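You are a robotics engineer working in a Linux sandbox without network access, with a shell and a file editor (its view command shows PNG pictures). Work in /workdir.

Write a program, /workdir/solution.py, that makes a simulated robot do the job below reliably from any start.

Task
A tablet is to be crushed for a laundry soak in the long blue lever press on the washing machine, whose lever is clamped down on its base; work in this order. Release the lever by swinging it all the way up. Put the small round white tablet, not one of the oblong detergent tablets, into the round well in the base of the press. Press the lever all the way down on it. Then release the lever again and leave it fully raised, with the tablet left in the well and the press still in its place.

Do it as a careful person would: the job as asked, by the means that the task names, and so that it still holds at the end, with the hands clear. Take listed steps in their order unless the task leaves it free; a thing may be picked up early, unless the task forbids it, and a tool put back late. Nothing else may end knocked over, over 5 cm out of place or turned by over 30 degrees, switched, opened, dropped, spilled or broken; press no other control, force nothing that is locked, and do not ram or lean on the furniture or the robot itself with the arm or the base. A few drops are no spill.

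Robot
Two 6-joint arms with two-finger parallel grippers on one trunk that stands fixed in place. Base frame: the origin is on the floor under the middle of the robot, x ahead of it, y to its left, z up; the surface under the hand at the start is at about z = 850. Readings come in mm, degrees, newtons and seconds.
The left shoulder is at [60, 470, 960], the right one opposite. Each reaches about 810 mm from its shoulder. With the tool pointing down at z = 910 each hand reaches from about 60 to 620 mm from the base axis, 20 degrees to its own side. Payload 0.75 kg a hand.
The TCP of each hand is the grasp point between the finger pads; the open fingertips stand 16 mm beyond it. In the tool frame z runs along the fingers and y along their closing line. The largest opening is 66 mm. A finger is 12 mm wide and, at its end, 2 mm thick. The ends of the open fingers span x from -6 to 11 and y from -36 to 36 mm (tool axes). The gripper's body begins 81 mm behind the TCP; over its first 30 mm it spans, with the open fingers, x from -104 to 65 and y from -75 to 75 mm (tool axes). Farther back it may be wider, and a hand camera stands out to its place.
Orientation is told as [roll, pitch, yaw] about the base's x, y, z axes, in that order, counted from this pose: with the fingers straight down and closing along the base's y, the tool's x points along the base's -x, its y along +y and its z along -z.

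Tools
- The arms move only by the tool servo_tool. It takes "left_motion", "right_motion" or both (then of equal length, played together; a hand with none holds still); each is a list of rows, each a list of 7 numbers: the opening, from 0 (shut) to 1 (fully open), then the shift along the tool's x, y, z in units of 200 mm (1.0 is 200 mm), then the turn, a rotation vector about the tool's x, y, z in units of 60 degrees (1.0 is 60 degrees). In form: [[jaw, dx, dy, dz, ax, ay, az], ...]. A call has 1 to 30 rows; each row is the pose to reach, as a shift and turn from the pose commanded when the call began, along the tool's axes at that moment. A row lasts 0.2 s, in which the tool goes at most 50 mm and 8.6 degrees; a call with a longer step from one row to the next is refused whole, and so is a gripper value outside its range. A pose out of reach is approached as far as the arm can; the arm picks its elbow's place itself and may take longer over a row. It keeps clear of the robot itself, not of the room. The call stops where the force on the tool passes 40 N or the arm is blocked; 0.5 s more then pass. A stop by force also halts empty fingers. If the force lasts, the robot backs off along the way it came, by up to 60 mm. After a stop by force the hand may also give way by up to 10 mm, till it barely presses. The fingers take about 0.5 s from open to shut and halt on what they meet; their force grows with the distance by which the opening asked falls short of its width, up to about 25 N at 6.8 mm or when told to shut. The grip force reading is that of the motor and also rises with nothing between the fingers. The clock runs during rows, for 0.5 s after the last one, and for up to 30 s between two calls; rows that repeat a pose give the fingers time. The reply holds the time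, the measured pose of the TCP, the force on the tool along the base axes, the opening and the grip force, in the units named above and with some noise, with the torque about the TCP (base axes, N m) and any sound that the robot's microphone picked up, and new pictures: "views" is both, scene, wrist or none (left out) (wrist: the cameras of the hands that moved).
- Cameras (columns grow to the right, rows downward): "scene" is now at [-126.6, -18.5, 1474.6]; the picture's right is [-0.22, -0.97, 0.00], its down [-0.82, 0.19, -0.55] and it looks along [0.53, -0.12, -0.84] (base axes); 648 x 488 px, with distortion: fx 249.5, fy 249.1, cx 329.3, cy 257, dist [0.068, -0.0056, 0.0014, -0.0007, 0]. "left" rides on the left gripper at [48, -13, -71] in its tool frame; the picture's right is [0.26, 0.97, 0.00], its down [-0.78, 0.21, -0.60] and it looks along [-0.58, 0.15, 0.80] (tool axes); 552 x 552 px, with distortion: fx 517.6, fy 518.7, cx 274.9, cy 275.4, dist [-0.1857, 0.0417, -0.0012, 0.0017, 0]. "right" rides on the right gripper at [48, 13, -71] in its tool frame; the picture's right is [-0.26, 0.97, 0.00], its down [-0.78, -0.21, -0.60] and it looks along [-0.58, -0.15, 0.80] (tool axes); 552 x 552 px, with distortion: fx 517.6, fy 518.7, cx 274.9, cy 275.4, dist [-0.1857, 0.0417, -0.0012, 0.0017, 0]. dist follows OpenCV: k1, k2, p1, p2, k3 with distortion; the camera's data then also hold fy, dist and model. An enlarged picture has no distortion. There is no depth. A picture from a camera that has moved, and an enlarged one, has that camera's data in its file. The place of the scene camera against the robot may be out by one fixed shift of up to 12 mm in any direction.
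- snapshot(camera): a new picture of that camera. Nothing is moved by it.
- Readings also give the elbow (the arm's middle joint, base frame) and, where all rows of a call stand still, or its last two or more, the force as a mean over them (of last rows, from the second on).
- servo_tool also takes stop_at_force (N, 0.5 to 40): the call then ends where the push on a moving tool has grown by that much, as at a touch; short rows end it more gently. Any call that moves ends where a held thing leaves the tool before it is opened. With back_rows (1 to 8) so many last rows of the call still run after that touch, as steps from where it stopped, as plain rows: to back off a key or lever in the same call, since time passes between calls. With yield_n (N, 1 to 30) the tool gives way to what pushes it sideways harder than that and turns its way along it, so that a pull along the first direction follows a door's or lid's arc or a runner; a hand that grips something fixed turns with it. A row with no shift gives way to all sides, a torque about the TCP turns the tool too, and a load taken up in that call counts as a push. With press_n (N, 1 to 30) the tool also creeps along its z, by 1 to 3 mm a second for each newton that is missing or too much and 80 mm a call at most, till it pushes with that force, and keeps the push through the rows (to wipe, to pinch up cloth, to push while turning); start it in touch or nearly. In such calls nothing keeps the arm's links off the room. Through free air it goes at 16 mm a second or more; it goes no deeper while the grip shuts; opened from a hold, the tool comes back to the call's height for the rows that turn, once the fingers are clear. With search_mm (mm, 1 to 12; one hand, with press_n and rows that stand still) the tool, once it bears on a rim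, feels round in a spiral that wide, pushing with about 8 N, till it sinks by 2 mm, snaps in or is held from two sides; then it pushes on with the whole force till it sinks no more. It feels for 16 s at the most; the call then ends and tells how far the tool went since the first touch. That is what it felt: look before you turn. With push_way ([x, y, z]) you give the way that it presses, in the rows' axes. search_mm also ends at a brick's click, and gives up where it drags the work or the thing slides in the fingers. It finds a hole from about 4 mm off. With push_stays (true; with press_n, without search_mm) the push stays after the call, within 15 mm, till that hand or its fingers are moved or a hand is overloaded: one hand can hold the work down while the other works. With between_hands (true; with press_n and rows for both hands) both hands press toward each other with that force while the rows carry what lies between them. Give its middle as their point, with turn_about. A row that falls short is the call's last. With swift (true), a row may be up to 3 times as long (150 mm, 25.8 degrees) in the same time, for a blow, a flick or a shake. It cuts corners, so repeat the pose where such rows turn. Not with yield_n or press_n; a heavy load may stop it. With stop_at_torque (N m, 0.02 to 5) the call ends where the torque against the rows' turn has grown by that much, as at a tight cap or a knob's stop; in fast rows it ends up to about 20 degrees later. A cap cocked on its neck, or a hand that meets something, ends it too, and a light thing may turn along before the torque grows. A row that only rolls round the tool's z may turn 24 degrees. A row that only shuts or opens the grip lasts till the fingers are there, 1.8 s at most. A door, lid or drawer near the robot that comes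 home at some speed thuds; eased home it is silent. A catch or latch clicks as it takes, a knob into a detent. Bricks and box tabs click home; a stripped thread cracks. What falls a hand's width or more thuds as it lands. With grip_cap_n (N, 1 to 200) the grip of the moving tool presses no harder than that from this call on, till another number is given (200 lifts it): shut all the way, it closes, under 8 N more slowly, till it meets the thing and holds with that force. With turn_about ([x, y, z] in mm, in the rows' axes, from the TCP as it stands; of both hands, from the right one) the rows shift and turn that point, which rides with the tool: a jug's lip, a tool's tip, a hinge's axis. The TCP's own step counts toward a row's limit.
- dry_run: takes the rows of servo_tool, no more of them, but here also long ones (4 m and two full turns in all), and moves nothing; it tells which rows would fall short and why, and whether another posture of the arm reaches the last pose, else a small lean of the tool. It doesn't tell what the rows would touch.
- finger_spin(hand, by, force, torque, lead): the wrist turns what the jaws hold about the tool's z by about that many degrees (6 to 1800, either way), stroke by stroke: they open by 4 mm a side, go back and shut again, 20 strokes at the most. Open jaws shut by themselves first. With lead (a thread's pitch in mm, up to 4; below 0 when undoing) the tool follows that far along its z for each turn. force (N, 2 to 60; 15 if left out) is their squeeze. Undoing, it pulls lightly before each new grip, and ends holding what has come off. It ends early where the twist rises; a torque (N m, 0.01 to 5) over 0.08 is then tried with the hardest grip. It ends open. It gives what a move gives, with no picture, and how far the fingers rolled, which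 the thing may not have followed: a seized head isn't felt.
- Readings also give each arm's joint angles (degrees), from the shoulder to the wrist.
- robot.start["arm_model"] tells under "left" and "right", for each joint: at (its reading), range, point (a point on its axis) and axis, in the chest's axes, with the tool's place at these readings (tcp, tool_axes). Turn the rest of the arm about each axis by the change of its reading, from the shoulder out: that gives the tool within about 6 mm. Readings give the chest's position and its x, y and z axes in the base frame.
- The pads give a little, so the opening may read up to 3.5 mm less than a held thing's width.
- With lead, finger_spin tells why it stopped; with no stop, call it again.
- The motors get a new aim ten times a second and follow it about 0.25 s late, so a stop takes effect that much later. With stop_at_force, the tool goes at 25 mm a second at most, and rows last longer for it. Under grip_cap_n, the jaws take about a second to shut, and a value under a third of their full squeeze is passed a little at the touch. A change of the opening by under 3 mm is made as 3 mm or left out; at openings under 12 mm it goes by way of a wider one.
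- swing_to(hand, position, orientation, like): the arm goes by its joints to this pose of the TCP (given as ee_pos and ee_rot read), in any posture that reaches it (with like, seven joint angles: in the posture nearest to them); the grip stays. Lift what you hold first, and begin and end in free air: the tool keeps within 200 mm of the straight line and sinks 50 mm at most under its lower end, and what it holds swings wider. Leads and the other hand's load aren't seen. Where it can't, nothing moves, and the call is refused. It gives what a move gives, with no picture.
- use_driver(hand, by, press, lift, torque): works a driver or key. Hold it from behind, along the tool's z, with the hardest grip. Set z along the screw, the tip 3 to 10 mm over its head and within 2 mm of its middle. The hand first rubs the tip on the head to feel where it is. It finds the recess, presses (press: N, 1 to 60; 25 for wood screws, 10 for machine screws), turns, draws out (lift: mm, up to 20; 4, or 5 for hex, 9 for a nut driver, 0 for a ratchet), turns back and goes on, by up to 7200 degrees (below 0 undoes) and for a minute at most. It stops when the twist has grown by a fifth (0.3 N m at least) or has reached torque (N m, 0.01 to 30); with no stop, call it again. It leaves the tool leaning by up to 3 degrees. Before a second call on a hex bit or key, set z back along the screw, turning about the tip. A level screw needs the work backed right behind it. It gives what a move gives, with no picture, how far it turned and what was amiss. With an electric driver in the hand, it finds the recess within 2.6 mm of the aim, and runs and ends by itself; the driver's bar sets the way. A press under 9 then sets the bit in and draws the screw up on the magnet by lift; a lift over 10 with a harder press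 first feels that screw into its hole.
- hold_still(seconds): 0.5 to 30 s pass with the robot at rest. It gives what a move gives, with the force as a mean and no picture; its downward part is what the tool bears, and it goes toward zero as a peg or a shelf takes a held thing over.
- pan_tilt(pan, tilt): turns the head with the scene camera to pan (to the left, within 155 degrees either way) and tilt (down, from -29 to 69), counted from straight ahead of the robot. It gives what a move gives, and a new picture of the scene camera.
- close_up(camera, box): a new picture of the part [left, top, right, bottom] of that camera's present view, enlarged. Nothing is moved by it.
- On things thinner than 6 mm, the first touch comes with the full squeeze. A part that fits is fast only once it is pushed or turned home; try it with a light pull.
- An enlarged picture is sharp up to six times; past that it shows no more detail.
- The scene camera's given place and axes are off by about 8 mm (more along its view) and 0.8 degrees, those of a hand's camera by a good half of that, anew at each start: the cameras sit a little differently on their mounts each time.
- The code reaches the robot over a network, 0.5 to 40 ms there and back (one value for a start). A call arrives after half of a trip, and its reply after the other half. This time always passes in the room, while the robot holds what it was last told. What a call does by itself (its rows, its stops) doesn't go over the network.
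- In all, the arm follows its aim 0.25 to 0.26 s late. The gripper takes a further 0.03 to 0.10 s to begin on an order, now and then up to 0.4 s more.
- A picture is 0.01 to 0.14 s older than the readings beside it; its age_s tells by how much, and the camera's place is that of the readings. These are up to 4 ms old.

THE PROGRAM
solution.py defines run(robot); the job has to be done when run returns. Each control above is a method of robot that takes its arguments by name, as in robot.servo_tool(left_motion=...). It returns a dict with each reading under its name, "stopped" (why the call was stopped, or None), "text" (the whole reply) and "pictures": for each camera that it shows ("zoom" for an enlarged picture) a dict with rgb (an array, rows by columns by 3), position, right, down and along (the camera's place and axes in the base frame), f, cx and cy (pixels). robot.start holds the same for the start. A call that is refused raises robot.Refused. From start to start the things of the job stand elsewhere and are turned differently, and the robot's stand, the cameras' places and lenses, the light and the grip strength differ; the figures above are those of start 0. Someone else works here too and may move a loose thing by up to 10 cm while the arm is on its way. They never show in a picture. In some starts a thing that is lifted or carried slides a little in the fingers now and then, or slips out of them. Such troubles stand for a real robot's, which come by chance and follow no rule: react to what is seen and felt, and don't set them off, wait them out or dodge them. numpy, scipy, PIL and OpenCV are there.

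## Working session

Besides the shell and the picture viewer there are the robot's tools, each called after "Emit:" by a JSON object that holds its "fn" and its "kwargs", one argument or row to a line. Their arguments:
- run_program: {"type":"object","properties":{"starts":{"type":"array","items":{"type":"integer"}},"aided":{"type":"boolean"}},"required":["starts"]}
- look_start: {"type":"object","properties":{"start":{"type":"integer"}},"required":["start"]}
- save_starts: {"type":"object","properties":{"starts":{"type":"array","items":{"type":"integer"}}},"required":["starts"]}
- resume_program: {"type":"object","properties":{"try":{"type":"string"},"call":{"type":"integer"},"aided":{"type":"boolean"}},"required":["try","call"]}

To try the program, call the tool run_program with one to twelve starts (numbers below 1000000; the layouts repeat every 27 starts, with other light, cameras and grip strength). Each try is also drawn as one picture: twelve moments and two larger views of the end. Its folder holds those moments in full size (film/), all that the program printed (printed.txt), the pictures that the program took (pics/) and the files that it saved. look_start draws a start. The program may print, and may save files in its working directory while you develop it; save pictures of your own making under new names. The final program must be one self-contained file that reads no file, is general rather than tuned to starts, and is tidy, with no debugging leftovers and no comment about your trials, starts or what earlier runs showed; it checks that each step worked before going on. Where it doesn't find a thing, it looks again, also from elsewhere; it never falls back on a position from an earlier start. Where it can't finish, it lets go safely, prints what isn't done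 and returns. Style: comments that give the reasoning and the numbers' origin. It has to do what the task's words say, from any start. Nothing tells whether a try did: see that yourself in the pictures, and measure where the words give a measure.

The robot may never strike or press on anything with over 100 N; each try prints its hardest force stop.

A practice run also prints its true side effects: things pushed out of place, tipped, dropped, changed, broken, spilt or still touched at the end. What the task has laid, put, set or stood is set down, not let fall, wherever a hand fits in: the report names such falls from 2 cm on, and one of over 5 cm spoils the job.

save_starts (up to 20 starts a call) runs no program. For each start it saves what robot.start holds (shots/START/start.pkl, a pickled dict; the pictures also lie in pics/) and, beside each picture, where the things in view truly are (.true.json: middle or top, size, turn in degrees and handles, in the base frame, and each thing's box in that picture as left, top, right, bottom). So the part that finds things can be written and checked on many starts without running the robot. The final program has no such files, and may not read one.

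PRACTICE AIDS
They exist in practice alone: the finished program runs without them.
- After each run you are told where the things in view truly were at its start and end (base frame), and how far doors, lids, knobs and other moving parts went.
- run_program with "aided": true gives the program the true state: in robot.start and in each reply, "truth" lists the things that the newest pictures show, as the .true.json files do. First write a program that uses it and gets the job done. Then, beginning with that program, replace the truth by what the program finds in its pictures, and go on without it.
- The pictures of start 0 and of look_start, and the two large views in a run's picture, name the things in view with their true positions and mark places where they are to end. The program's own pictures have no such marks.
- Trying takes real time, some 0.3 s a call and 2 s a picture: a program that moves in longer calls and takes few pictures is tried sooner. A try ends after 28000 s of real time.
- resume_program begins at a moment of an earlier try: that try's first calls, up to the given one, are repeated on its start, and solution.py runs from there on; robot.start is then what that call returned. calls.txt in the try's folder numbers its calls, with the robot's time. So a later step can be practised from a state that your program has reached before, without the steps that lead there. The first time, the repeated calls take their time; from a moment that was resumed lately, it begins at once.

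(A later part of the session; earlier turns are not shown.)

```bash
cd /workdir/dev; cat p1_geo.py p2_arm.py
```

```text
from contextlib import suppress
from itertools import product

import cv2
import numpy as np
from scipy.linalg import block_diag
from scipy.ndimage import gaussian_filter, map_coordinates, shift
from scipy.optimize import least_squares

# ------------------------------------------------------------------ geometry
# Millimetres and degrees throughout. A pose is (position, rotation matrix).

UP = np.array([0.0, 0.0, 1.0])
TOOL_DOWN = np.diag([-1.0, 1.0, -1.0])      # the tool's axes at roll = pitch = yaw = 0
TOP_Z = 850.0                               # top of the washing machine


class Trouble(Exception):
    """A step that can't be finished; the text says what isn't done."""


class Slip(Exception):
    """Something didn't go as planned; letting go, looking again and starting over may mend it."""


def check(condition, complaint):
    if not condition:
        raise Slip(complaint)


def turn(x=0.0, y=0.0, z=0.0):
    """Rotation matrix of a rotation vector."""
    return cv2.Rodrigues(np.radians([x, y, z]))[0]


def rotvec(rot):
    return np.degrees(cv2.Rodrigues(np.ascontiguousarray(rot))[0].ravel())


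def unit(v):
    return v / np.maximum(np.linalg.norm(v, axis=-1, keepdims=True), 1e-9)


def from_rpy(rpy):
    return turn(z=rpy[2]) @ turn(y=rpy[1]) @ turn(x=rpy[0]) @ TOOL_DOWN


def to_rpy(rot):
    m = rot @ TOOL_DOWN
    return np.degrees([np.arctan2(m[2, 1], m[2, 2]), -np.arcsin(m[2, 0]), np.arctan2(m[1, 0], m[0, 0])])


def leaning(tilt, heading):
    """Tool axes with the fingers `tilt` off straight down, pointing toward `heading`.

    The jaws close level and the camera is on the upper side, from where it
    looks down past the fingertips at the work.
    """
    return turn(z=heading) @ turn(y=-tilt) @ TOOL_DOWN @ turn(z=180)


class Camera:
    """A picture with its lens and a pose (columns of `axes`: right, down, along)."""

    def __init__(self, picture, position=None, axes=None):
        self.picture = picture
        self.position = np.array(picture["position"], float) if position is None else position
        self.axes = np.column_stack([picture[k] for k in ("right", "down", "along")]) if axes is None else axes
        self.focal = np.array([picture["f"], picture.get("fy", picture["f"])], float)
        self.centre = np.array([picture["cx"], picture["cy"]], float)
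        self.dist = np.array(picture.get("dist", np.zeros(5)), float)

    def nudged(self, error, about=None):
        """The camera shifted by error[:3] and turned by error[3:] about a point (its own place)."""
        about = self.position if about is None else about
        rot = turn(*error[3:])
        return Camera(self.picture, about + rot @ (self.position - about) + error[:3], rot @ self.axes)

    def within(self, origin, rot):
        """The same camera, told in the frame that has this pose."""
        return Camera(self.picture, (self.position - origin) @ rot, rot.T @ self.axes)

    def project(self, points):
        local = (np.atleast_2d(points) - self.position) @ self.axes
        x, y = (local[:, :2] / np.maximum(local[:, 2:], 1.0)).T
        k1, k2, p1, p2, k3 = self.dist
        r2 = x * x + y * y
        k = 1 + r2 * (k1 + r2 * (k2 + r2 * k3))
        bent = np.column_stack([x * k + 2 * p1 * x * y + p2 * (r2 + 2 * x * x),
                                y * k + p1 * (r2 + 2 * y * y) + 2 * p2 * x * y])
        return bent * self.focal + self.centre

    def on_level(self, pixels, z):
        """The points at height z that these pixels show."""
        bent = (np.atleast_2d(pixels).astype(float) - self.centre) / self.focal
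        flat = cv2.undistortPoints(bent[:, None], np.eye(3), self.dist)[:, 0]
        rays = np.column_stack([flat, np.ones(len(flat))]) @ self.axes.T
        return self.position + rays * ((z - self.position[2]) / np.minimum(rays[:, 2:], -1e-3))


def sample(image, pixels, outside=np.nan):
    return map_coordinates(image, [pixels[..., 1], pixels[..., 0]], order=1, cval=outside)


def find_steps(image, pixels, normals, reach, least, allowed):
    """Seek along each normal, within `reach` pixels, the steepest rise of `image`.

    allowed(before, after) gets the pixels 4 px either side of each candidate.
    Returns which normals met a rise of `least` per pixel, and where.
    """
    offsets = np.arange(-reach - 1, reach + 1.5)
    line = pixels[:, None] + normals[:, None] * offsets[:, None]
    slope = np.nan_to_num(np.gradient(sample(image, line), axis=1))
    side = 4 * normals[:, None]
    score = np.where(allowed(line - side, line + side), slope, 0)
    best = score[:, 1:-1].argmax(axis=1) + 1
    rows = np.arange(len(best))
    a, b, c = slope[rows, best - 1], slope[rows, best], slope[rows, best + 1]
    found = (score[rows, best] > least) & (b >= a) & (b >= c)
    peak = offsets[best] + 0.5 * (a - c) / np.minimum(a - 2 * b + c, -1e-6)
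    return found, pixels + normals * peak[:, None]


# ------------------------------------------------------------------ the arms

FULL_OPEN = 66.0
# Each joint is a spring with friction. Unloaded, its command lies SAG beyond
# its reading, and DRAG farther in the direction in which it last moved
# (measured with slow staircase moves).
SAG = np.array([0.0, -1.5, -0.15, 0.0, 0.0, 0.0])
DRAG = np.array([0.2, 1.2, 0.45, 0.2, 0.3, 0.2])
STIFFNESS = np.array([2.5, 3.4, 8.0, 0.9, 2.0, 0.26])       # N m a degree: force readings against lags
# Outline of a fingertip as the hand camera sees it: tool x, distance outward
# from the gripping face, tool z (fitted to pictures of the open hand).
FINGER_OUTLINE = np.array([[11.9, 6.7, -2.0], [7.9, 0.0, 16.0], [-2.5, 0.0, 16.0], [-6.7, 0.0, -9.0]])
HEEL = np.array([-2.5, 0.0, 16.0])          # its corner away from the camera: lowest when the hand leans
# High up and off to its own side, an arm hides nothing from the scene camera.
PARK = np.array([25.0, -10.0, 85.0, 0.0, 75.0, 40.0])


def play(moves, **options):
    """Play joint commands as rows: equally many for each arm in `moves`. False if the robot stopped the call."""
    arms = list(moves)
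    path, ahead = [np.array([arm.command for arm in arms])], list(np.stack([moves[arm] for arm in arms], axis=1))
    while ahead:                            # steps are cut until each is within a row's 50 mm and 8.6 degrees
        size = np.abs(ahead[0] - path[-1]).max() / 12
        for arm, before, after in zip(arms, path[-1], ahead[0]):
            (p0, r0), (p1, r1) = arm.forward(before), arm.forward(after)
            size = max(size, np.linalg.norm(p1 - p0) / 48, np.linalg.norm(rotvec(r1 @ r0.T)) / 8.3)
        if size > 1:
            ahead[:1] = np.linspace(path[-1], ahead[0], int(size) + 2)[1:]
        else:
            path.append(ahead.pop(0))
    for first in range(1, len(path), 30):
        chunk, motions = np.array(path[first:first + 30]), {}
        for arm, commands in zip(arms, chunk.transpose(1, 0, 2)):
            p0, r0 = arm.forward(arm.command)
            rows = [[arm.opening / FULL_OPEN, *((p - p0) @ r0 / 200), *(rotvec(r0.T @ r) / 60)]
                    for p, r in map(arm.forward, commands)]
            motions[arm.side + "_motion"] = np.array(rows).tolist()
        try:
            reply = arms[0].robot.servo_tool(**motions, **options)
        except arms[0].robot.Refused as refusal:
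            raise Slip(f"a move was refused ({refusal})")
        for arm, command in zip(arms, chunk[-1]):
            arm.command = command
        for arm in (arms[0], arms[0].other):
            arm.read(reply)
            if reply["stopped"]:            # a stop resets the commands of both arms, moving or not
                arm.command = arm.q + SAG
        if reply["stopped"]:
            say(reply["stopped"][:75])
            return False
    return True


class Arm:
    """One arm, driven in joint space so that its friction can be allowed for.

    `offset` is the estimate of true minus read joint angles; the poses given
    to and returned by this class are true ones.
    """

    JOINTS = [0, 1, 3, 4, 5, 6]             # the third of the seven readings is a dummy

    def __init__(self, robot, side):
        self.robot, self.side, self.other = robot, side, None
        self.sign = 1 if side == "left" else -1
        model = robot.start["arm_model"][side]
        chest = np.array(robot.start["chest axes"]).T
        origin = np.array(robot.start["chest position"])
        self.at = np.array(model["at"])[self.JOINTS]
        self.limits = np.array(model["range"])[self.JOINTS].T + [[4], [-4]]
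        self.points = np.array(model["point"])[self.JOINTS] @ chest.T + origin
        self.axes = unit(np.array(model["axis"])[self.JOINTS] @ chest.T)
        self.tcp = chest @ model["tcp"] + origin
        u, _, vt = np.linalg.svd(chest @ np.array(model["tool_axes"]).T)
        self.tool = u @ vt
        self.shoulder = self.points[1]
        self.offset = np.zeros(6)
        self.opening = FULL_OPEN
        self.read(robot.start)
        self.command = self.q + SAG
        self.mount = Camera(robot.start["pictures"][side]).within(*self.forward(self.q))

    def read(self, reply):
        """Take in a reply. The tool's pose is told more finely than the joints, so they are refined by it."""
        self.reply = reply
        rough = np.array(reply[self.side + "_joint angles"])[self.JOINTS]
        told = np.array(reply[self.side + "_ee_pos"]), from_rpy(reply[self.side + "_ee_rot"])
        self.q = self.inverse(*told, rough, bounded=False)[0]
        self.width = reply[self.side + "_gripper_width"]
        self.force = np.array(reply[self.side + "_wrist_force"], float)
        self.torque = np.array(reply[self.side + "_wrist_torque"], float)

    def forward(self, q, jacobian=False):
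        rot, shift, axes, points = np.eye(3), np.zeros(3), [], []
        for axis, point, angle in zip(self.axes, self.points, q - self.at):
            axes.append(rot @ axis)
            points.append(rot @ point + shift)
            rot = rot @ turn(*(axis * angle))
            shift = points[-1] - rot @ point
        tcp = rot @ self.tcp + shift
        if not jacobian:
            return tcp, rot @ self.tool
        return tcp, rot @ self.tool, np.hstack([np.radians(np.cross(axes, tcp - np.array(points))), axes]).T

    def inverse(self, position, rot, q, bounded=True):
        """Joint angles near q for a pose, and by how much they miss it (a degree counts as 2 mm)."""
        weight = np.array([1, 1, 1, 2, 2, 2.0])
        for _ in range(40):
            now, now_rot, jac = self.forward(q, jacobian=True)
            miss = np.r_[position - now, rotvec(rot @ now_rot.T)] * weight
            jac = jac * weight[:, None]
            step = np.linalg.solve(jac.T @ jac + 0.02 * np.eye(6), jac.T @ miss)
            if np.abs(step).max() < 0.005:
                break
            q = q + step * min(1, 15 / np.abs(step).max())
            if bounded:
                q = np.clip(q, *self.limits)
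        return q, np.linalg.norm(miss)

    def joints_for(self, position, rot, near=None):
        """Joint readings at which the tool truly has this pose, and the miss."""
        q, miss = self.inverse(np.asarray(position, float), rot, (self.q if near is None else near) + self.offset)
        return q - self.offset, miss

    def pivot(self, q, point, position, edge):
        """Joint readings near q that put a point of the tool at a position, its jaws' faces along `edge`.

        Shoulder and elbow stay as they are, until the wrist is nearly straight. Their
        friction is ten times that of the other joints, and shows in the force reading.
        """
        q, rested = q + self.offset, [1, 2] if q[4] > 25 else [4]
        for _ in range(12):
            tcp, rot, jac = self.forward(q, jacobian=True)
            spin = np.radians(jac[3:].T)
            jac = np.column_stack([jac[:3].T + np.cross(spin, rot @ point), 100 * np.cross(spin, rot[:, 1]) @ edge]).T
            jac[:, rested] = 0
            miss = np.r_[position - tcp - rot @ point, -100 * rot[:, 1] @ edge]
            q = np.clip(q + np.linalg.solve(jac.T @ jac + 0.01 * np.eye(6), jac.T @ miss), *self.limits)
        check(np.linalg.norm(miss) < 3, "the lever is out of reach")
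        return q - self.offset

    def posture_for(self, position, rot):
        """Joint readings for a pose far from the present one; the wrist roll may lie anywhere between its stops."""
        way = position - self.shoulder
        pan = np.degrees(np.arctan2(-self.sign * way[1], way[0]))
        found = [self.joints_for(position, rot, np.array([pan, 30, 70, forearm, 60, roll]))
                 for forearm, roll in product((-70, 0, 70), (-120, 0, 120))]
        q, miss = min(found, key=lambda f: f[1] + 10 * (f[0][4] < 0))       # one wrist branch throughout
        check(miss < 6, f"the {self.side} hand can't reach {np.round(position)}")
        return q

    @property
    def pose(self):
        return self.forward(self.q + self.offset)

    def camera(self, picture, offset=None):
        position, rot = self.forward(self.q + (self.offset if offset is None else offset))
        return Camera(picture, position + rot @ self.mount.position, rot @ self.mount.axes)

    def snapshot(self):
        """A picture with fresh readings beside it, since the joints creep at rest."""
        self.send([self.command], views="wrist")
        return self.reply["pictures"][self.side]

    def send(self, commands, **options):
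        return play({self: commands}, **options)

    def strain(self, q, force, at=(0, 0, 0), torque=0):
        """How far the commands must lie beyond the joints for a point of the tool to push and twist (N mm) so hard."""
        _, rot, jac = self.forward(q + self.offset, jacobian=True)
        return (np.degrees(jac[:3]).T @ force + jac[3:].T @ (np.cross(rot @ at, force) + torque)) / 1000 / STIFFNESS

    def follow(self, poses, **options):
        """Pass through true poses, one a row, each joint led by the lag that its direction of travel needs."""
        path = [self.q]
        for position, rot in poses:
            q, miss = self.joints_for(position, rot, path[-1])
            check(miss < 6, f"the {self.side} hand can't reach {np.round(position)}")
            path.append(q)
        return self.track(path[1:], **options)

    def travel(self, goal, **options):
        """Straight move in joint space, some degrees a row."""
        rows = int((np.abs(goal - self.q) / [3, 3, 4, 6, 6, 8]).max()) + 1
        return self.track(np.linspace(self.q, goal, rows + 1)[1:], **options)

    def track(self, path, **options):
        q, lag, commands = self.q, self.command - self.q, []
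        for ahead in path:
            # A tenth of the dead zone's travel is enough to call it a reversal.
            lag = np.clip(lag + 10 * (ahead - q), SAG - DRAG, SAG + DRAG)
            commands.append(ahead + lag)
            q = ahead
        return self.send(commands + commands[-1:], **options)

    def go(self, position, rot=None, step=20.0, **options):
        """Straight move, `step` mm a row."""
        p0, r0 = self.pose
        swing = np.zeros(3) if rot is None else rotvec(rot @ r0.T)
        rows = int(max(np.linalg.norm(position - p0) / step, np.linalg.norm(swing) / 5)) + 1
        return self.follow([(p0 + (position - p0) * k, turn(*(swing * k)) @ r0)
                            for k in np.arange(1, rows + 1) / rows], **options)

    def settle(self, position, rot, within=1.0, tries=6):
        """Trim the pose by the readings. A joint that must reverse gets most of its dead zone at once."""
        goal = self.joints_for(position, rot)[0]
        for _ in range(tries):
            if np.linalg.norm(self.pose[0] - position) < within:
                return True
            error, lag = goal - self.q, self.command - self.q
            way = np.sign(error) * (np.abs(error) > 0.05)
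            lag = np.where(way * (lag - SAG) < 0.7 * DRAG * np.abs(way), SAG + 0.7 * DRAG * way, lag)
            lag = np.clip(lag, SAG - 1.3 * DRAG - 0.3, SAG + 1.3 * DRAG + 0.3)
            if not self.send([goal + lag] * 2):
                break
        return np.linalg.norm(self.pose[0] - position) < within

    def jaws(self, opening, rows=4, **options):
        self.opening = float(np.clip(opening, 0, FULL_OPEN))
        return self.send([self.command] * rows, **options)

    def swing(self, q):
        """Joint move through free air. Its goal is absolute, so the commanded pose is known again after it."""
        position, rot = self.forward(q)
        try:
            self.read(self.robot.swing_to(hand=self.side, position=position.tolist(), orientation=to_rpy(rot).tolist(),
                                          like=np.insert(q, 2, 0.0).tolist()))
            self.command = q
        except self.robot.Refused:
            check(self.travel(q), f"the {self.side} arm is blocked")

    def park(self):
        self.opening = FULL_OPEN
        self.travel(PARK)
        self.swing(PARK)

    def finger_lines(self, width):
        """Points on the outline of both fingertips, and the outline's direction at them."""
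        points, ways = [], []
        for side in (-1, 1):
            corners = (FINGER_OUTLINE + [0, width / 2, 0]) * [1, side, 1]
            for a, b, count in zip(corners, corners[1:], (10, 5, 10)):
                points += [a + (b - a) * t for t in np.linspace(0.15, 0.85, count)]
                ways += [side * (b - a)] * count
        return np.array(points), np.array(ways)

    def find_mount(self, pictures):
        """Measure where the camera sits against the fingertips, from pictures of the open hand.

        The mount is off by several millimetres, more than the tablet is
        thick. The fingers are black in every picture, so the brightest of all
        shows them against something light.
        """
        bright = gaussian_filter(np.max([p["rgb"].max(axis=2) for p in pictures], axis=0).astype(float), 1)
        points, ways = self.finger_lines(self.width)
        error, spread = np.zeros(6), np.array([3.5, 3.0, 5.0, 0.3, 0.3, 0.3])
        for reach in (50, 25, 12, 6):
            camera = self.mount.nudged(error)
            pixels = camera.project(points)
            normals = unit(camera.project(points + 0.01 * ways) - pixels) @ [[0, 1], [-1, 0]]
            found, edges = find_steps(bright, pixels, normals, reach, 6,
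                                      lambda a, b: (sample(bright, a) < 105) & (sample(bright, b) > 90))

            def misfit(e):
                return np.r_[((self.mount.nudged(e).project(points) - edges) * normals).sum(axis=1)[found], e / spread]

            error = least_squares(misfit, error, loss="soft_l1", f_scale=reach / 6).x
        fitting = (np.abs(misfit(error)[:-6]) < 2).sum()
        if fitting >= 35:
            self.mount = self.mount.nudged(error)
        return fitting >= 35

    def calibrate(self):
        """Park the arm and find its camera's mount; against other backgrounds, if the first is too dark."""
        pictures = [self.robot.start["pictures"][self.side]]
        for inward in (0, 15, 30):
            self.swing(PARK + [inward, 0, 0, 0, inward, 0])
            pictures.append(self.snapshot())
            if self.find_mount(pictures):
                return
        raise Trouble(f"the {self.side} fingertips aren't to be seen")

    def finger_mask(self, shape):
        """Where the fingers cover the picture, with 6 px to spare."""
        mask = np.zeros(shape, np.uint8)
        for side in (-1, 1):
            root = [[24, 0, -40], [24, 28, -40], [-14, 0, -50], [-14, 28, -50]]
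            corners = (np.vstack([FINGER_OUTLINE, root]) + [0, self.width / 2, 0]) * [1, side, 1]
            between = np.vstack([corners[[1, 2]].repeat(4, axis=0) * (1 - t) + np.tile(corners[4:], (2, 1)) * t
                                 for t in (0.3, 0.5, 0.7)])
            pixels = self.mount.project(np.vstack([corners[:4], between]))
            cv2.fillConvexPoly(mask, cv2.convexHull(np.clip(pixels, -3000, 3000).astype(np.int32)), 1)
        return cv2.dilate(mask, np.ones((13, 13), np.uint8)).astype(float)
```

```bash
cd /workdir/dev; cat p3_press.py
```

```text
# ------------------------------------------------------------------ the press
# Its frame: origin on the machine's top under the middle of the base, x toward
# the hinge, z up. The sizes come from edge fits to pictures from all sides.

HINGE = np.array([80.0, 0.0, 36.0])
WELL, WELL_RADIUS = np.array([30.0, 0.0, 16.0]), 20.0       # middle of the well's floor
RIM_RADIUS, RIM_Z = 27.3, 19.0              # outer top edge of the steel ring
RAM = np.array([-50.0, 0.0, -12.0])         # middle of the steel ram, from the hinge of the lowered lever
LEVER_TRAVEL = 100.0                        # from clamped down to its upper stop
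LEVER = 1                                   # its place in press_parts
CUBE = np.array([[x, y, z] for x in (-1, 1) for y in (-1, 1) for z in (-1, 1)])


def press_parts(angle):
    """Base, lever and the two cheeks as rounded boxes: middle, half sizes, rounding, axes."""
    flat, swung = np.eye(3), turn(y=angle)
    return [(np.array([0, 0, 5.0]), np.array([100, 37.5, 5.0]), 3.5, flat),
            (HINGE + swung @ [-90, 0, 1.0], np.array([100.3, 15, 5.2]), 3.5, swung),
            (np.array([78, 22.4, 26.0]), np.array([17.5, 3.7, 18]), 2.0, flat),
            (np.array([78, -22.4, 26.0]), np.array([17.5, 3.7, 18]), 2.0, flat)]


def crosses(eye, points, part):
    """Whether the lines of sight through these points meet a box."""
    middle, half, _, axes = part
    start, ways = (eye - middle) @ axes, (points - eye) @ axes + 1e-9
    a, b = (-half - start) / ways, (half - start) / ways
    return np.minimum(a, b).max(axis=1) < np.maximum(a, b).min(axis=1)


def contour_marks(eye, parts):
    """Marks, 4 mm apart, on the box edges that bound each part as seen from `eye`: part, edge's axis, place."""
    marks = []
    for index, (middle, half, rounding, axes) in enumerate(parts):
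        local, core = (eye - middle) @ axes, half - rounding
        for axis in range(3):
            i, j = (axis + 1) % 3, (axis + 2) % 3
            count = max(1, int(core[axis] / 2))
            for si, sj in ((-1, -1), (-1, 1), (1, -1), (1, 1)):
                if (si * local[i] > core[i]) != (sj * local[j] > core[j]):
                    place = np.zeros((count, 3))
                    place[:, i], place[:, j], place[:, axis] = si, sj, (2 * np.arange(count) + 1) / count - 1
                    marks += [(index, axis, *p) for p in place]
    return np.array(marks)


def contour(eye, parts, marks):
    """The points where lines of sight graze the rounded edges at these marks, outward normals, edge directions."""
    index, axis = marks[:, :2].astype(int).T
    middle, half, rounding, axes = (np.array(column)[index] for column in zip(*parts))
    core = middle + np.einsum("nij,nj->ni", axes, marks[:, 2:] * (half - rounding[:, None]))
    along = axes[np.arange(len(axis)), :, axis]
    normals = unit(np.cross(along, core - eye))
    normals *= np.sign((normals * (core - middle)).sum(axis=1))[:, None]
    return core + rounding[:, None] * normals, normals, along


def balanced(rgb):
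    """The picture with its colour cast taken out, by its light grey parts."""
    rgb = rgb.astype(float)
    high, low = rgb.max(axis=2), rgb.min(axis=2)
    grey = (high > 110) & (high < 250) & (high - low < 0.2 * high)
    if grey.sum() < 500:
        return rgb
    cast = np.median(rgb[grey], axis=0)
    return rgb * cast.mean() / cast


def blueness(rgb):
    rgb = balanced(rgb)
    return gaussian_filter(rgb[..., 2] - rgb[..., 0], 1)


def silhouette(camera, angle, shape):
    """Mask of the press, for a camera given in the frame of the press."""
    mask = np.zeros(shape, np.uint8)
    for middle, half, _, axes in press_parts(angle):
        corners = camera.project(middle + (CUBE * half) @ axes.T)
        cv2.fillConvexPoly(mask, cv2.convexHull(np.clip(corners, -3000, 3000).astype(np.int32)), 1)
    return mask


def rough_press(camera, angles):
    """The x, y, heading and lever angle at which the silhouette best covers the strong blue of a picture, or None."""
    strong = (blueness(camera.picture["rgb"]) > 45).astype(np.float32)
    best, best_score = None, 0.5            # the steel parts cost it up to 0.3; other blue things score under 0.4
    for heading, angle in product(range(-40, 41, 8), angles):
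        origin = camera.on_level(np.array(strong.shape[::-1]) * [0.5, 0.6], TOP_Z)[0]
        for _ in range(3):                  # drawn anew at each better place, for the perspective
            model = silhouette(camera.within(origin, turn(z=heading)), angle, strong.shape).astype(np.float32)
            halo = cv2.dilate(model, np.ones((21, 21), np.uint8))
            u, v, width, height = cv2.boundingRect(halo.astype(np.uint8))
            if width == 0:
                break
            match = cv2.matchTemplate(strong, (2 * model - halo)[v:v + height, u:u + width], cv2.TM_CCORR)
            _, score, _, corner = cv2.minMaxLoc(match)
            origin = camera.on_level(camera.project(origin) + np.subtract(corner, (u, v)), TOP_Z)[0]
        else:
            score /= max(model.sum(), 3000)                 # a sliver at the picture's edge doesn't count
            if score > best_score:
                best, best_score = [*origin[:2], heading, angle], score
    return best


class PressEdges:
    """The edges of the press that a camera should see: its outline, and the far half of the well's rim."""

    def __init__(self, camera, angle, blue, hidden):
        self.blue, self.hidden = blue, hidden
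        eye, parts = camera.position, press_parts(angle)
        ram = (HINGE + parts[LEVER][3] @ RAM, np.array([18, 18, 9.0]), 0, parts[LEVER][3])
        marks = contour_marks(eye, parts)
        points, outward, along = contour(eye, parts, marks)
        free = ~crosses(eye, points, ram) | (np.linalg.norm(points - eye, axis=1) < np.linalg.norm(ram[0] - eye) - 20)
        for index, part in enumerate(parts):
            free &= (marks[:, 0] == index) | ~crosses(eye, points + 1.5 * outward, part)
        around = np.radians(np.arange(0, 360, 8))
        spokes = np.column_stack([np.cos(around), np.sin(around), 0 * around])
        rim = [WELL[0], 0, RIM_Z] + RIM_RADIUS * spokes
        far = ((rim - eye) * spokes).sum(axis=1) > 0
        for part in parts[1:] + [ram]:
            far &= ~crosses(eye, rim + 1.5 * spokes, part) & ~crosses(eye, rim - 1.5 * spokes, part)
        across = unit(np.cross(np.cross(UP, spokes), rim - eye))
        inward = -across * np.sign((across * spokes).sum(axis=1))[:, None]     # from blue to steel
        self.marks, self.rim = marks[free], rim[far]
        points, outward = np.vstack([points[free], rim[far]]), np.vstack([outward[free], inward[far]])
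        self.pixels = camera.project(points)
        self.normals = unit(camera.project(points + 0.5 * outward) - self.pixels)
        self.expected = ((sample(hidden, self.pixels) == 0) & (sample(hidden, self.pixels + 5 * self.normals) == 0)
                         & ((points - eye) @ camera.axes[:, 2] > 20))
        # Pixels of outline that each mark stands for: few where an edge is seen end-on.
        along = np.vstack([along[free], np.cross(UP, spokes)[far]])
        self.lengths = np.linalg.norm(camera.project(points + 4 * along) - self.pixels, axis=1) * self.expected
        # An edge fits within 2 px, or from close by within the 1.5 mm to which the model's roundings are good.
        self.tolerance = np.maximum(2.0, 1.5 * camera.focal[0] / np.linalg.norm(points - eye, axis=1))
        self.on_lever = np.r_[self.marks[:, 0] == LEVER, np.zeros(len(self.rim), bool)]
        self.found, self.edges = self.expected, self.pixels

    def seek(self, reach):
        """Find each edge by itself, within `reach` pixels."""
        def blue_to_other(inside, outside):
            return ((sample(self.blue, inside) > 22) & (sample(self.blue, outside) < 28)
                    & (sample(self.hidden, inside) == 0) & (sample(self.hidden, outside) == 0))

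        found, self.edges = find_steps(-self.blue, self.pixels, self.normals, reach, 4, blue_to_other)
        self.found = found & self.expected

    def seek_whole(self, reach):
        """Shift the outline as a whole to where it best has blue inside and none outside."""
        shifts = np.array(list(product(range(-reach, reach + 1, 8), repeat=2)))
        pixels, normals = self.pixels[self.expected] + shifts[:, None], self.normals[self.expected]
        score = sum((sample(self.blue, pixels - gap * normals) > 40) & (sample(self.blue, pixels + gap * normals) < 28)
                    for gap in (8, 16, 30)) @ self.lengths[self.expected]
        self.edges = self.pixels + shifts[np.argmax(score - 0.5 * np.linalg.norm(shifts, axis=1))]

    def misfit(self, camera, angle):
        """Pixels from each edge of the model to the one found; 0 where none was."""
        points = np.vstack([contour(camera.position, press_parts(angle), self.marks)[0], self.rim])
        return np.where(self.found, ((camera.project(points) - self.edges) * self.normals).sum(axis=1), 0)


class World:
    """A Kalman estimate of the press's place and of the errors of the robot's own readings.

    Every look at the press refines both, so a hand that has looked at it from
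    close by knows its fingertips against the press to about a millimetre.
    """

    PRESS, SCENE = slice(0, 3), slice(3, 9)                 # x, y, heading; shift and turn of the scene camera
    # The side view is always taken in one posture. With joint offsets of its
    # own, which then stay the same, it tells truly how far the press has moved.
    OFFSETS = {"left": slice(9, 15), "right": slice(15, 21), "side view": slice(21, 27)}
    HOME = slice(27, 29)                    # where the press belongs; this too is known better with every look
    # What the robot's data sheet allows the scene camera, and joint offsets
    # that give the hands its few millimetres and 2 to 6 degrees.
    SPREAD = np.array([30, 30, 10] + [10, 10, 10, 0.8, 0.8, 0.8] + [0.7, 0.7, 1.0, 2.5, 2.5, 3.0] * 3 + [1, 1])
    # What those offsets leave unexplained in a single look.
    LOOK_SPREAD = np.array([0.5, 0.5, 0.5, 0.25, 0.25, 0.25])

    def __init__(self, robot):
        self.robot = robot
        self.left, self.right = Arm(robot, "left"), Arm(robot, "right")
        self.left.other, self.right.other = self.right, self.left
        self.state = np.zeros(len(self.SPREAD))
        self.covariance = np.diag(self.SPREAD ** 2)
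        right, side = self.OFFSETS["right"], self.OFFSETS["side view"]      # one arm, so mostly the same offsets
        self.covariance[right, side] = self.covariance[side, right] = 0.85 * self.covariance[right, right]
        self.looked_from, self.overview = {}, None
        self.left_astray = None             # how far from home the hands left the press; None while they move it
        self.angle, self.done = 0.0, 0      # the lever's angle; how many steps of the job are done
        self.friction, self.pinning = 3000.0, 30.0          # N mm that the hinge takes; most newtons on the base

    def frame(self, state=None):
        x, y, heading = (self.state if state is None else state)[self.PRESS]
        return np.array([x, y, TOP_Z]), turn(z=heading)

    def place(self, point):
        """A point of the press in the base frame."""
        origin, rot = self.frame()
        return origin + rot @ point

    def local(self, point):
        """A point of the base frame in that of the press."""
        origin, rot = self.frame()
        return (point - origin) @ rot

    @property
    def astray(self):
        return self.state[:2] - self.state[self.HOME]

    def set_home(self):
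        """The press belongs where it is now: that part of the state becomes a copy of its place, errors and all."""
        copy = np.r_[:self.HOME.start, 0, 1]
        self.state, self.covariance = self.state[copy], self.covariance[np.ix_(copy, copy)]
        self.covariance[self.HOME, self.HOME] += 0.1 * np.eye(2)
        self.left_astray = np.zeros(2)

    def scene_camera(self, picture, state=None):
        return Camera(picture).nudged((self.state if state is None else state)[self.SCENE])

    def loosen(self, place, heading):
        """Allow for the press having moved since the last look."""
        self.covariance[self.PRESS, self.PRESS] += np.diag([place ** 2, place ** 2, heading ** 2])

    def update(self, picture, arm=None, view=None, angle_spread=1.0):
        """Fit the press in a hand's picture, or with no arm in a scene picture. False if it doesn't fit."""
        blue = blueness(picture["rgb"])
        hidden = arm.finger_mask(blue.shape) if arm else np.zeros(blue.shape)
        hidden = np.maximum(hidden, cv2.morphologyEx(((picture["rgb"].max(axis=2) < 70) & (blue < 8)).astype(float),
                                                     cv2.MORPH_OPEN, np.ones((15, 15))))     # the other hand
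        if arm:                             # the offsets change with the posture, so the newest look counts most
            own, moved = self.OFFSETS[view], np.abs(arm.q - self.looked_from.get(view, arm.q)).max()
            self.covariance[own, own] += np.diag(self.SPREAD[own] * min(moved / 100, 0.5)) ** 2
            self.looked_from[view] = arm.q
        # Fitted are the state, this look's own error and the lever's angle, all in units of their spread.
        size = len(self.state)
        prior = np.r_[self.state, np.zeros(6), np.clip(self.angle, 0, LEVER_TRAVEL)]
        root = block_diag(np.linalg.cholesky(self.covariance), np.diag(self.LOOK_SPREAD * (1 if arm else 0.1)), angle_spread)

        def unpack(z):
            s = prior + root @ z
            if arm:
                camera = arm.camera(picture, s[own]).nudged(s[size:-1], about=arm.pose[0])
            else:
                camera = self.scene_camera(picture, s).nudged(s[size:-1])
            return camera.within(*self.frame(s)), s[-1]

        def refine(wide, angle_guess):
            z = np.r_[np.zeros(size + 6), angle_guess]
            for reach in wide + (40, 24, 12, 6, 4):
                edges = PressEdges(*unpack(z), blue, hidden)
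                if reach in wide:
                    edges.seek_whole(reach)
                else:
                    edges.seek(reach)
                for _ in range(4):                          # Gauss-Newton with Cauchy weights
                    misfit = edges.misfit(*unpack(z))
                    jac = np.array([edges.misfit(*unpack(z + 1e-3 * e)) - misfit for e in np.eye(len(z))]).T / 1e-3
                    weight = np.minimum(edges.lengths / 6, 1) / ((reach / 5) ** 2 + misfit ** 2)
                    information = jac.T @ (jac * weight[:, None]) + np.eye(len(z))
                    z = z - np.linalg.solve(information, jac.T @ (weight * misfit) + z)
            edges.seek(10)
            fitting = edges.lengths * (edges.found & (np.abs(edges.misfit(*unpack(z))) < edges.tolerance))
            # The share of the outline that fits, lever and rest alike; 250 px is the least that is trusted.
            share = min(fitting.sum() / max(edges.lengths.sum(), 250),
                        (fitting[edges.on_lever].sum() + 60) / (edges.lengths[edges.on_lever].sum() + 60))
            note(share - z @ z / 400, unpack(z), edges, fitting > 0, z)
            return share - z @ z / 400, z, information

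        # Before its first look a hand can be 25 mm off, which takes the wide search.
        fits = []
        for start in (((), 0), ((144, 64), 0), ((64,), 1.5), ((64,), -1.5)):
            fits.append(refine(*start))
            if fits[-1][0] > 0.88:
                break
        quality, z, information = max(fits, key=lambda fit: fit[0])
        if quality < 0.5:
            return False
        result = prior + root @ z
        self.state, self.angle = result[:size], result[-1]
        self.covariance = (root @ np.linalg.solve(information, root.T))[:size, :size]
        for hand in (self.left, self.right):
            hand.offset = self.state[self.OFFSETS[hand.side]]
        return True

    def look(self, arm, angle_spread=1.0, view=None):
        """Refine the estimate by a hand's picture; a second one is fitted more freely."""
        if not self.update(arm.snapshot(), arm, view or arm.side, angle_spread):
            self.loosen(8, 3)
            check(self.update(arm.snapshot(), arm, view or arm.side, 2 * angle_spread), "the press isn't where it was")

    def side_look(self):
        """Look with base and lever in one picture, from 330 mm to the side: that tells the lever's angle best."""
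        hand = self.right
        rot = self.frame()[1] @ leaning(24, 75) @ turn(z=180)
        eye = self.place([25, 0, 80]) - 330 * rot @ hand.mount.axes[:, 2]
        hand.opening = FULL_OPEN
        check(hand.travel(hand.posture_for(eye - rot @ hand.mount.position, rot)), "the way to the side view is blocked")
        self.look(hand, angle_spread=5, view="side view")
        say(f'side view {self.angle:.1f} {self.astray} {self.state[2]:.1f}',tru(self))

    def zoom(self, points, margin):
        """An enlarged scene picture round these points of the room."""
        height, width = self.overview["rgb"].shape[:2]
        pixels = self.scene_camera(self.overview).project(points)
        low, high = pixels.min(axis=0) - margin, pixels.max(axis=0) + margin
        box = np.clip(np.r_[low, high], 0, [width, height, width, height])
        return self.robot.close_up(camera="scene", box=[int(v) for v in box])["pictures"]["zoom"]

    def survey(self):
        """Find the press in the scene camera, with both hands out of the way; from other head poses if need be."""
        wide = [[x, y, TOP_Z + z] for x in (250, 680) for y in (-200, 200) for z in (0, 150)]
        angles, angle_spread = [self.angle], 3.0
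        for pan, tilt in ((0, 45), (0, 45), (20, 35), (-20, 55)):
            self.overview = self.robot.pan_tilt(pan=pan, tilt=tilt)["pictures"]["scene"]
            found = rough_press(self.scene_camera(self.zoom(wide, 0)), angles)
            if found is not None:
                if np.linalg.norm(found[:2] - self.state[:2]) > 15 or abs(found[2] - self.state[2]) > 8:
                    self.state[self.PRESS] = found[:3]
                    self.loosen(20, 6)
                self.loosen(8, 3)
                self.angle = found[3]
                corners = [self.place(middle + axes @ (corner * half))
                           for middle, half, _, axes in press_parts(self.angle) for corner in CUBE]
                if self.update(self.zoom(corners, 14), angle_spread=angle_spread):
                    return
            angles, angle_spread = np.arange(0, LEVER_TRAVEL + 1, 10), 8.0
        raise Trouble("the press isn't to be seen")

    def start_over(self):
        """Park both hands and find the press and its lever anew."""
        for _ in range(3):
            self.right.park()
            self.left.park()
            self.survey()
            with suppress(Slip):
                self.side_look()
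                if self.left_astray is not None and np.linalg.norm(self.astray - self.left_astray) > 20:
                    self.set_home()         # someone else has moved it, so that is its place now
                self.left_astray = self.astray
                return
        raise Trouble("the press isn't to be seen from the side")

    def persist(self, step, *arguments):
        """Do a step of the job. After a slip, look at everything anew and go on from how things then stand."""
        for _ in range(6):
            try:
                return step(*arguments)
            except Slip as slip:
                complaint = str(slip)
                print(f"{complaint}; looking again")
                self.start_over()
        raise Trouble(complaint)
```

```bash
cd /workdir/dev; cat p4_lever.py p6_main.py
```

```text
# ------------------------------------------------------------------ the lever
# The press weighs 4 N and stands loose on a slippery top, and its hinge takes
# 2 to 4 N m. So the left hand pins the base while one open finger of the right
# hand takes the lever's end round.

BASE_TOP = 11.0
RESTING = 10.0                              # newtons with which the base is pinned between strokes
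TABLE_SHARE = 4.0                           # newtons of a level push that the machine's top takes
# Where the base is pinned (x, y, tilt, heading): beside the lever, far from the end that the press would
# tip over. That is the hinge's end when the lever is lifted, and the front when it is pulled from upright.
AT_FRONT, AT_HINGE = (-45, 21, 43, -97), (50, 28, 43, -70)
# Pushed level, the press would turn about a pin beside the lever; once that is out of the way, the pin goes in line.
IN_LINE = (-55, 2, 43, -97)
LEVER_LENGTH, LEVER_MIDDLE, LEVER_HALF = 190.0, 1.0, 5.2    # its mid-plane lies 1 mm over the hinge
END_RADIUS = 177.0                          # where the fingertip meets it
WAYPOINTS = (38, 72)                        # the wrist alone takes the fingertip through about 35 degrees
OVER_TABLET, PAST_TABLET = 16.0, 5.0        # the ram meets a tablet at 8 to 14 degrees, by its place in the well
NUDGE = 0.6                                 # degrees of aim: about 5 N more on the tablet
FIRM = 0.9
FRICTION_RANGE = (1500, 4300)               # N mm; more would take the hold past the robot's 40 N
GIVE = 0.47                                 # degrees by which the lever trails its aim for each newton missing
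FROM_FRONT = np.array([[0, 0, 1.0], [-1, 0, 0], [0, -1, 0]])    # level, one finger over the other, camera to the right
# The fingertip that works: the lower one pushes from the front, the far one pulls from the side.
WORKING_TIP = {1: np.array([2.7, FULL_OPEN / 2, 16]), -1: HEEL + [0, FULL_OPEN / 2, 0]}


class Hold:
    """The left hand pins the base for the length of a `with` block.

    Its jaws close level, so that it bears on the edge of its pads: they have
    three times the friction of a finger's back.
    """

    def __init__(self, world, spot):
        self.world, self.hand, self.spot = world, world.left, spot
        self.pinned = None                  # the joints as the fingertip bears on the base
        self.way_out = []

    def __enter__(self):
        try:
            self.pin()
            self.recentre()
        except Slip:
            self.let_go()
            raise
        return self

    def __exit__(self, failure, *_):
        try:
            if failure is None:
                self.recentre()
                self.world.left_astray = self.world.astray
        finally:
            self.let_go()

    def pose(self, back=0.0, up=0.0):
        x, y, tilt, heading = self.spot
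        rot = self.world.frame()[1] @ leaning(tilt, heading)
        return self.world.place([x, y, BASE_TOP + up]) - rot @ (HEEL + [0, 0, back]), rot

    def fingertip(self):
        position, rot = self.hand.pose
        return position + rot @ HEEL

    def pressing(self, newtons, against=np.zeros(3)):
        """The command with which the hand stays put, presses down this hard, and meets a push on the press."""
        level = against * [1, 1, 0]
        back = -unit(level) * np.clip(np.linalg.norm(level) - TABLE_SHARE, 0, 0.65 * newtons)
        down, back = (self.hand.strain(self.pinned, force, HEEL) for force in (-newtons * UP, back))
        # The elbow is stiff enough unaided, and its share would bring the force reading near the limit.
        return self.pinned + SAG + down + back * [1, 1, 0, 1, 1, 1]

    def rest(self, newtons=RESTING):
        self.pinned = self.hand.q
        self.hand.send([self.pressing(newtons)] * 2)

    def pin(self):
        world, hand = self.world, self.hand
        position, rot = self.pose(back=80)
        self.way_out = [position, position + [0, 80, 60]]
        hand.opening = FULL_OPEN            # shut, the fingers fill the picture
        check(hand.travel(hand.posture_for(self.way_out[-1], rot)), "the way to the base is blocked")
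        for back in (80, 42):
            check(hand.go(*self.pose(back)), "the way to the base is blocked")
            world.look(hand)
        hand.jaws(0, rows=2)
        world.left_astray, self.pinned = None, hand.q
        self.bear_down()

    def step_to(self, spot):
        self.rest(0)
        check(self.hand.go(self.hand.pose[0] + 7 * UP), "the way to the base is blocked")
        self.spot = spot
        self.bear_down()

    def bear_down(self):
        hand = self.hand
        check(hand.go(*self.pose(back=8), step=10), "the way to the base is blocked")
        hand.settle(*self.pose(back=8), within=1.2)
        check(hand.go(*self.pose(up=-2), step=4), "the base was met too early")
        self.rest()
        self.rest()
        say('pin',self.world.local(self.fingertip()))
        # The looks leave the height of a stretched arm up to 6 mm out, mostly too low.
        check(-9 < self.fingertip()[2] - TOP_Z - BASE_TOP < 7, "the fingertip isn't on the base")

    def recentre(self):
        """The base creeps under the fingertip in a stroke. Slide it back to its place, if it is 5 mm off."""
        world, hand = self.world, self.hand
        way = np.r_[-world.astray, 0]
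        if np.linalg.norm(way) < 5:
            return
        tip = self.fingertip()
        goal = hand.joints_for(hand.pose[0] + way, hand.pose[1])[0]
        lag = SAG + np.clip(4 * (goal - hand.q), -DRAG, DRAG)
        force = -RESTING * UP + 2.5 * unit(way)
        commands = np.linspace(hand.q, goal, 3 + int(np.linalg.norm(way) / 5))[1:] + lag + hand.strain(goal, force, HEEL)
        undisturbed = hand.send([*commands, commands[-1]])
        self.rest()
        world.state[:2] += (self.fingertip() - tip)[:2]
        world.loosen(3, 2)
        say('drag',way[:2],(self.fingertip() - tip),tru(world))
        check(undisturbed, "the press wouldn't slide")

    def let_go(self):
        hand = self.hand
        with suppress(Slip):
            if self.pinned is not None:
                self.rest(0)
                position, rot = hand.pose
                hand.go(position - 15 * rot[:, 2])
            for position in self.way_out:
                hand.go(position)


class LeverWork:
    """The right hand works the lever, upward (way 1) or downward (way -1), for the length of a `with` block."""

    def __init__(self, hold, way):
        self.hold, self.way = hold, way
        self.world, self.hand, self.tip = hold.world, hold.world.right, WORKING_TIP[way]
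        self.aimed, self.lag = None, None   # where a stroke has the joints, and their friction

    def __enter__(self):
        """Bring the hand along its fingers toward the lever, looking at the press on the way."""
        world, hand = self.world, self.hand
        # From the front, the camera sees enough of the press only from where the lowered lever is taken.
        low = 0.0 if self.way > 0 and world.angle > 15 else None
        check(hand.travel(hand.posture_for(*self.stance(100, low))), "the way to the lever is blocked")
        world.look(hand, angle_spread=3)
        try:
            check(hand.go(*self.stance(40, low)), "the way to the lever is blocked")
            world.look(hand, angle_spread=2)
            if low is not None:
                check(hand.go(*self.stance(100, low)) and hand.go(*self.stance(100)), "the way to the lever is blocked")
            check(hand.go(*self.stance(25)), "the way to the lever is blocked")
        except Slip:
            self.leave()
            raise
        return self

    def __exit__(self, failure, *_):
        if failure:
            self.hand.send([self.hand.q + SAG] * 2)         # unloaded first
        self.leave()
        if not failure:
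            self.world.side_look()

    def leave(self):
        """Draw the fingers away from the lever: upward when they lie on it, else back along themselves."""
        position, rot = self.hand.pose
        with suppress(Slip):
            if self.way < 0 and self.world.angle < 20:
                self.hand.go(position + 40 * UP)
            else:
                self.hand.go(position - 35 * rot[:, 2])
                self.hand.go(position - 80 * rot[:, 2] + 30 * UP)

    def contact(self, angle, rot, gap=0.0):
        """Where the fingertip is with the lever at this angle; off its face, if the lever's end rests on the finger."""
        if self.way > 0:
            slope = np.degrees(np.arcsin(-rot[2, 2]))
            gap += (LEVER_LENGTH - END_RADIUS) * np.tan(np.radians(max(slope - angle, 0)))
        # A little to the left of the middle, since the base is held on its left.
        return self.world.place(HINGE + turn(y=angle) @ [-END_RADIUS, 5, LEVER_MIDDLE - self.way * (LEVER_HALF + gap)])

    def stance(self, back=0.0, angle=None):
        """The hand's pose before a stroke, or so far back from it."""
        angle = self.world.angle if angle is None else angle
        if self.way > 0:
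            # Low down, a flatter hand would meet the robot's own table; high up, a steeper one is out of reach.
            dip = np.interp(angle, [0, 40, 72], [np.interp(self.world.state[0], [385, 430], [34, 28]), 25, 10])
            # The last stroke swings the hand 35 degrees to the left, so it starts as far right as the arm's length allows.
            right = np.interp(np.linalg.norm((self.world.place(HINGE) - self.hand.shoulder)[:2]), [650, 700], [12, 0])
            heading = np.interp(angle, [50, 66, 90], [0, -right, 10 - right])
            rot, gap = turn(z=heading) @ turn(y=dip) @ FROM_FRONT, 4 + angle / 25
        else:
            rot, gap = leaning(np.interp(angle, [0, 38, 100], [40, 76, 92]), np.interp(angle, [38, 72, 100], [110, 90, 85])), 8
        return self.contact(angle, rot, gap) - rot @ (self.tip + [0, 0, back]) + 0.4 * max(back - 25, 0) * UP, rot

    def push(self, angle):
        """The force that moves the lever at this angle. Leaning on the hinge keeps a pulled press from tipping."""
        inward = np.interp(angle, [0, 30], [0.25, 0] if self.way > 0 else [0, 0.5])
        return self.world.frame()[1] @ turn(y=angle) @ [inward, 0, self.way] * self.world.friction / END_RADIUS

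    def felt_angle(self):
        """The lever's angle by the fingertip that bears on it."""
        position, rot = self.hand.pose
        x, _, z = self.world.local(position + rot @ self.tip) - HINGE
        return np.degrees(np.arctan2(z, -x) - np.arcsin((LEVER_MIDDLE - self.way * LEVER_HALF) / np.hypot(x, z)))

    def drive(self, angles, loads):
        """One call: the fingertip goes through these angles with these shares of the push, and the hold to match.

        False if the robot stopped it for the force; the base is then pinned less hard from there on.
        """
        world, hand, hold = self.world, self.hand, self.hold
        level = world.frame()[1][:, 1] if self.way > 0 else UP
        commands, holds, tip = [], [], hold.fingertip()
        for angle, load in zip(angles, loads):
            rot = hand.forward(self.aimed + hand.offset)[1]
            ahead = hand.pivot(self.aimed, self.tip, self.contact(angle, rot, gap=4 * (load == 0)), level)
            self.lag = np.clip(self.lag + 10 * (ahead - self.aimed), -DRAG, DRAG) * [1, 0, 0, 1, 1, 1]
            self.aimed, push = ahead, load * self.push(angle)
            commands.append(ahead + SAG + self.lag + hand.strain(ahead, push, self.tip))
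            holds.append(hold.pressing(min(RESTING + 2 * np.linalg.norm(push), world.pinning), push))
        undisturbed = play({hand: commands, hold.hand: holds})
        moved = hold.fingertip() - tip
        world.state[:2] += moved[:2]        # the press goes with the fingertip
        if loads[-1] == 1:
            world.angle = np.clip(self.felt_angle(), 0, LEVER_TRAVEL)
            say(f'>{angles[-1]:.1f} felt {self.felt_angle():.2f} f{world.friction:.0f} H{moved} F{np.linalg.norm(hand.force):.0f},{np.linalg.norm(hold.hand.force):.0f}',tru(world),heard(hand))
        check(np.linalg.norm(moved) < 15 and abs(moved[2]) < 6, "the hold on the base gave way")
        if not undisturbed:
            world.pinning = max(world.pinning - 2, 22)
            hold.rest()
        return undisturbed

    def stroke(self, aim):
        """Set the fingertip to the lever, take up the force and move it to `aim`."""
        world, hand = self.world, self.hand
        check(hand.go(*self.stance(), step=10), "the fingers met the lever")
        hand.settle(*self.stance(), within=1.5, tries=3)
        self.hold.pinned, self.aimed, self.lag = self.hold.hand.q, hand.q, hand.command - hand.q - SAG
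        angles = np.linspace(world.angle, aim, int(abs(aim - world.angle) / 4.5) + 2)
        world.loosen(5, 2)
        return self.drive([world.angle, world.angle, *angles], [0.2, 0.6, *np.ones(len(angles))])

    def ease_off(self):
        self.drive([self.world.angle] * 2, [0.4, 0])

    def swing(self, goal):
        """Stroke by stroke to `goal`. By how much a free stroke falls short tells the hinge's friction."""
        world, way = self.world, self.way
        for _ in range(7):
            aim = next((w for w in WAYPOINTS[::way] if way * world.angle + 10 < way * w < way * goal), goal)
            if way > 0 and world.angle > 60:
                self.hold.step_to(IN_LINE)
            undisturbed = self.stroke(aim)
            shortfall = way * (aim - world.angle)
            if undisturbed and aim < LEVER_TRAVEL:
                world.friction = np.clip(world.friction + 0.7 * shortfall / GIVE * END_RADIUS, *FRICTION_RANGE)
            self.ease_off()
            if undisturbed and aim == goal and shortfall < 10:
                return
        raise Slip("the lever doesn't follow the finger")

    def crush(self):
        """Press the lever home in small steps, with a pause whenever the tablet has stopped it.

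        The tablet falls to powder once it has been pressed firmly and the hands are off, and
        only then does the lever go on. Forced in one go, it flies into splinters instead.
        """
        world = self.world
        aim = world.angle + 2               # light at first, since the ram may be on the tablet already
        check(self.stroke(aim), "the stroke was stopped")
        free_trail = -1.0                   # by how much the lever trails its aim while nothing is under it
        while world.angle > PAST_TABLET:
            before, step = world.angle, 1.5 if world.angle > OVER_TABLET else NUDGE
            aim -= step
            check(self.drive([aim] * 2, [1, 1]), "the stroke was stopped")
            if before - world.angle > 0.6 * step:
                free_trail = world.angle - aim
            elif world.angle < OVER_TABLET and world.angle - aim > free_trail + FIRM:
                say('  extra',round(world.angle-aim-free_trail,2))
                self.ease_off()
                self.hold.step_to(self.hold.spot)
                say('  off',round(self.felt_angle(),2),tru(world),trutab(world))
                check(self.drive([world.angle, world.angle, aim, aim], [0.2, 0.6, 1, 1]), "the stroke was stopped")
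            check(world.angle - aim < free_trail + 6, "the lever doesn't go on")
        check(self.drive(np.linspace(aim, -free_trail - 3, 4), np.ones(4)), "the stroke was stopped")
        self.ease_off()


# ------------------------------------------------------------------ the job

STEPS = ("release the lever", "put the tablet into the well", "press the lever down on it",
         "release the lever again", "see that the tablet has stayed in the well")
SURE = 1.2                                  # degrees to which the side view tells the lever's angle


def release(world):
    with Hold(world, AT_FRONT) as hold:
        for _ in range(3):
            with LeverWork(hold, 1) as work:
                work.swing(LEVER_TRAVEL + 5)                # aimed past the stop, so that the lever is pushed against it
            if world.angle > LEVER_TRAVEL + 0.3:            # at its stop, the side view reads 101
                break
            hold.recentre()
        check(world.angle > LEVER_TRAVEL - SURE, "the lever isn't all the way up")
    world.left.park()


def press_down(world):
    with Hold(world, AT_HINGE) as hold, LeverWork(hold, -1) as work:
        if world.angle > OVER_TABLET + 12:
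            work.swing(OVER_TABLET + 5)
        work.crush()
    world.left.park()
    check(world.angle < SURE, "the lever isn't all the way down")


def run(robot):
    robot=Counted(robot)
    world = World(robot)
    tablet = TabletWork(world)
    try:
        world.left.calibrate()
        world.right.calibrate()
        world.start_over()
        world.set_home()
        mark(world)
        world.persist(release, world)
        world.done = 1
        mark(world)
        world.persist(tablet.load)
        world.done = 2
        mark(world)
        world.persist(press_down, world)
        world.done = 3
        mark(world)
        world.persist(release, world)
        world.done = 4
        mark(world)
        world.persist(tablet.inspect)
        print("Done: the tablet has been pressed and lies in the well, and the lever is fully raised.")
    except (Trouble, Slip, robot.Refused) as trouble:       # each step lets go on its way out
        print(f"Stopped, as {trouble}. Not done: {'; '.join(STEPS[world.done:])}.")
    for arm in (world.right, world.left):
        with suppress(Slip):
            arm.park()
```

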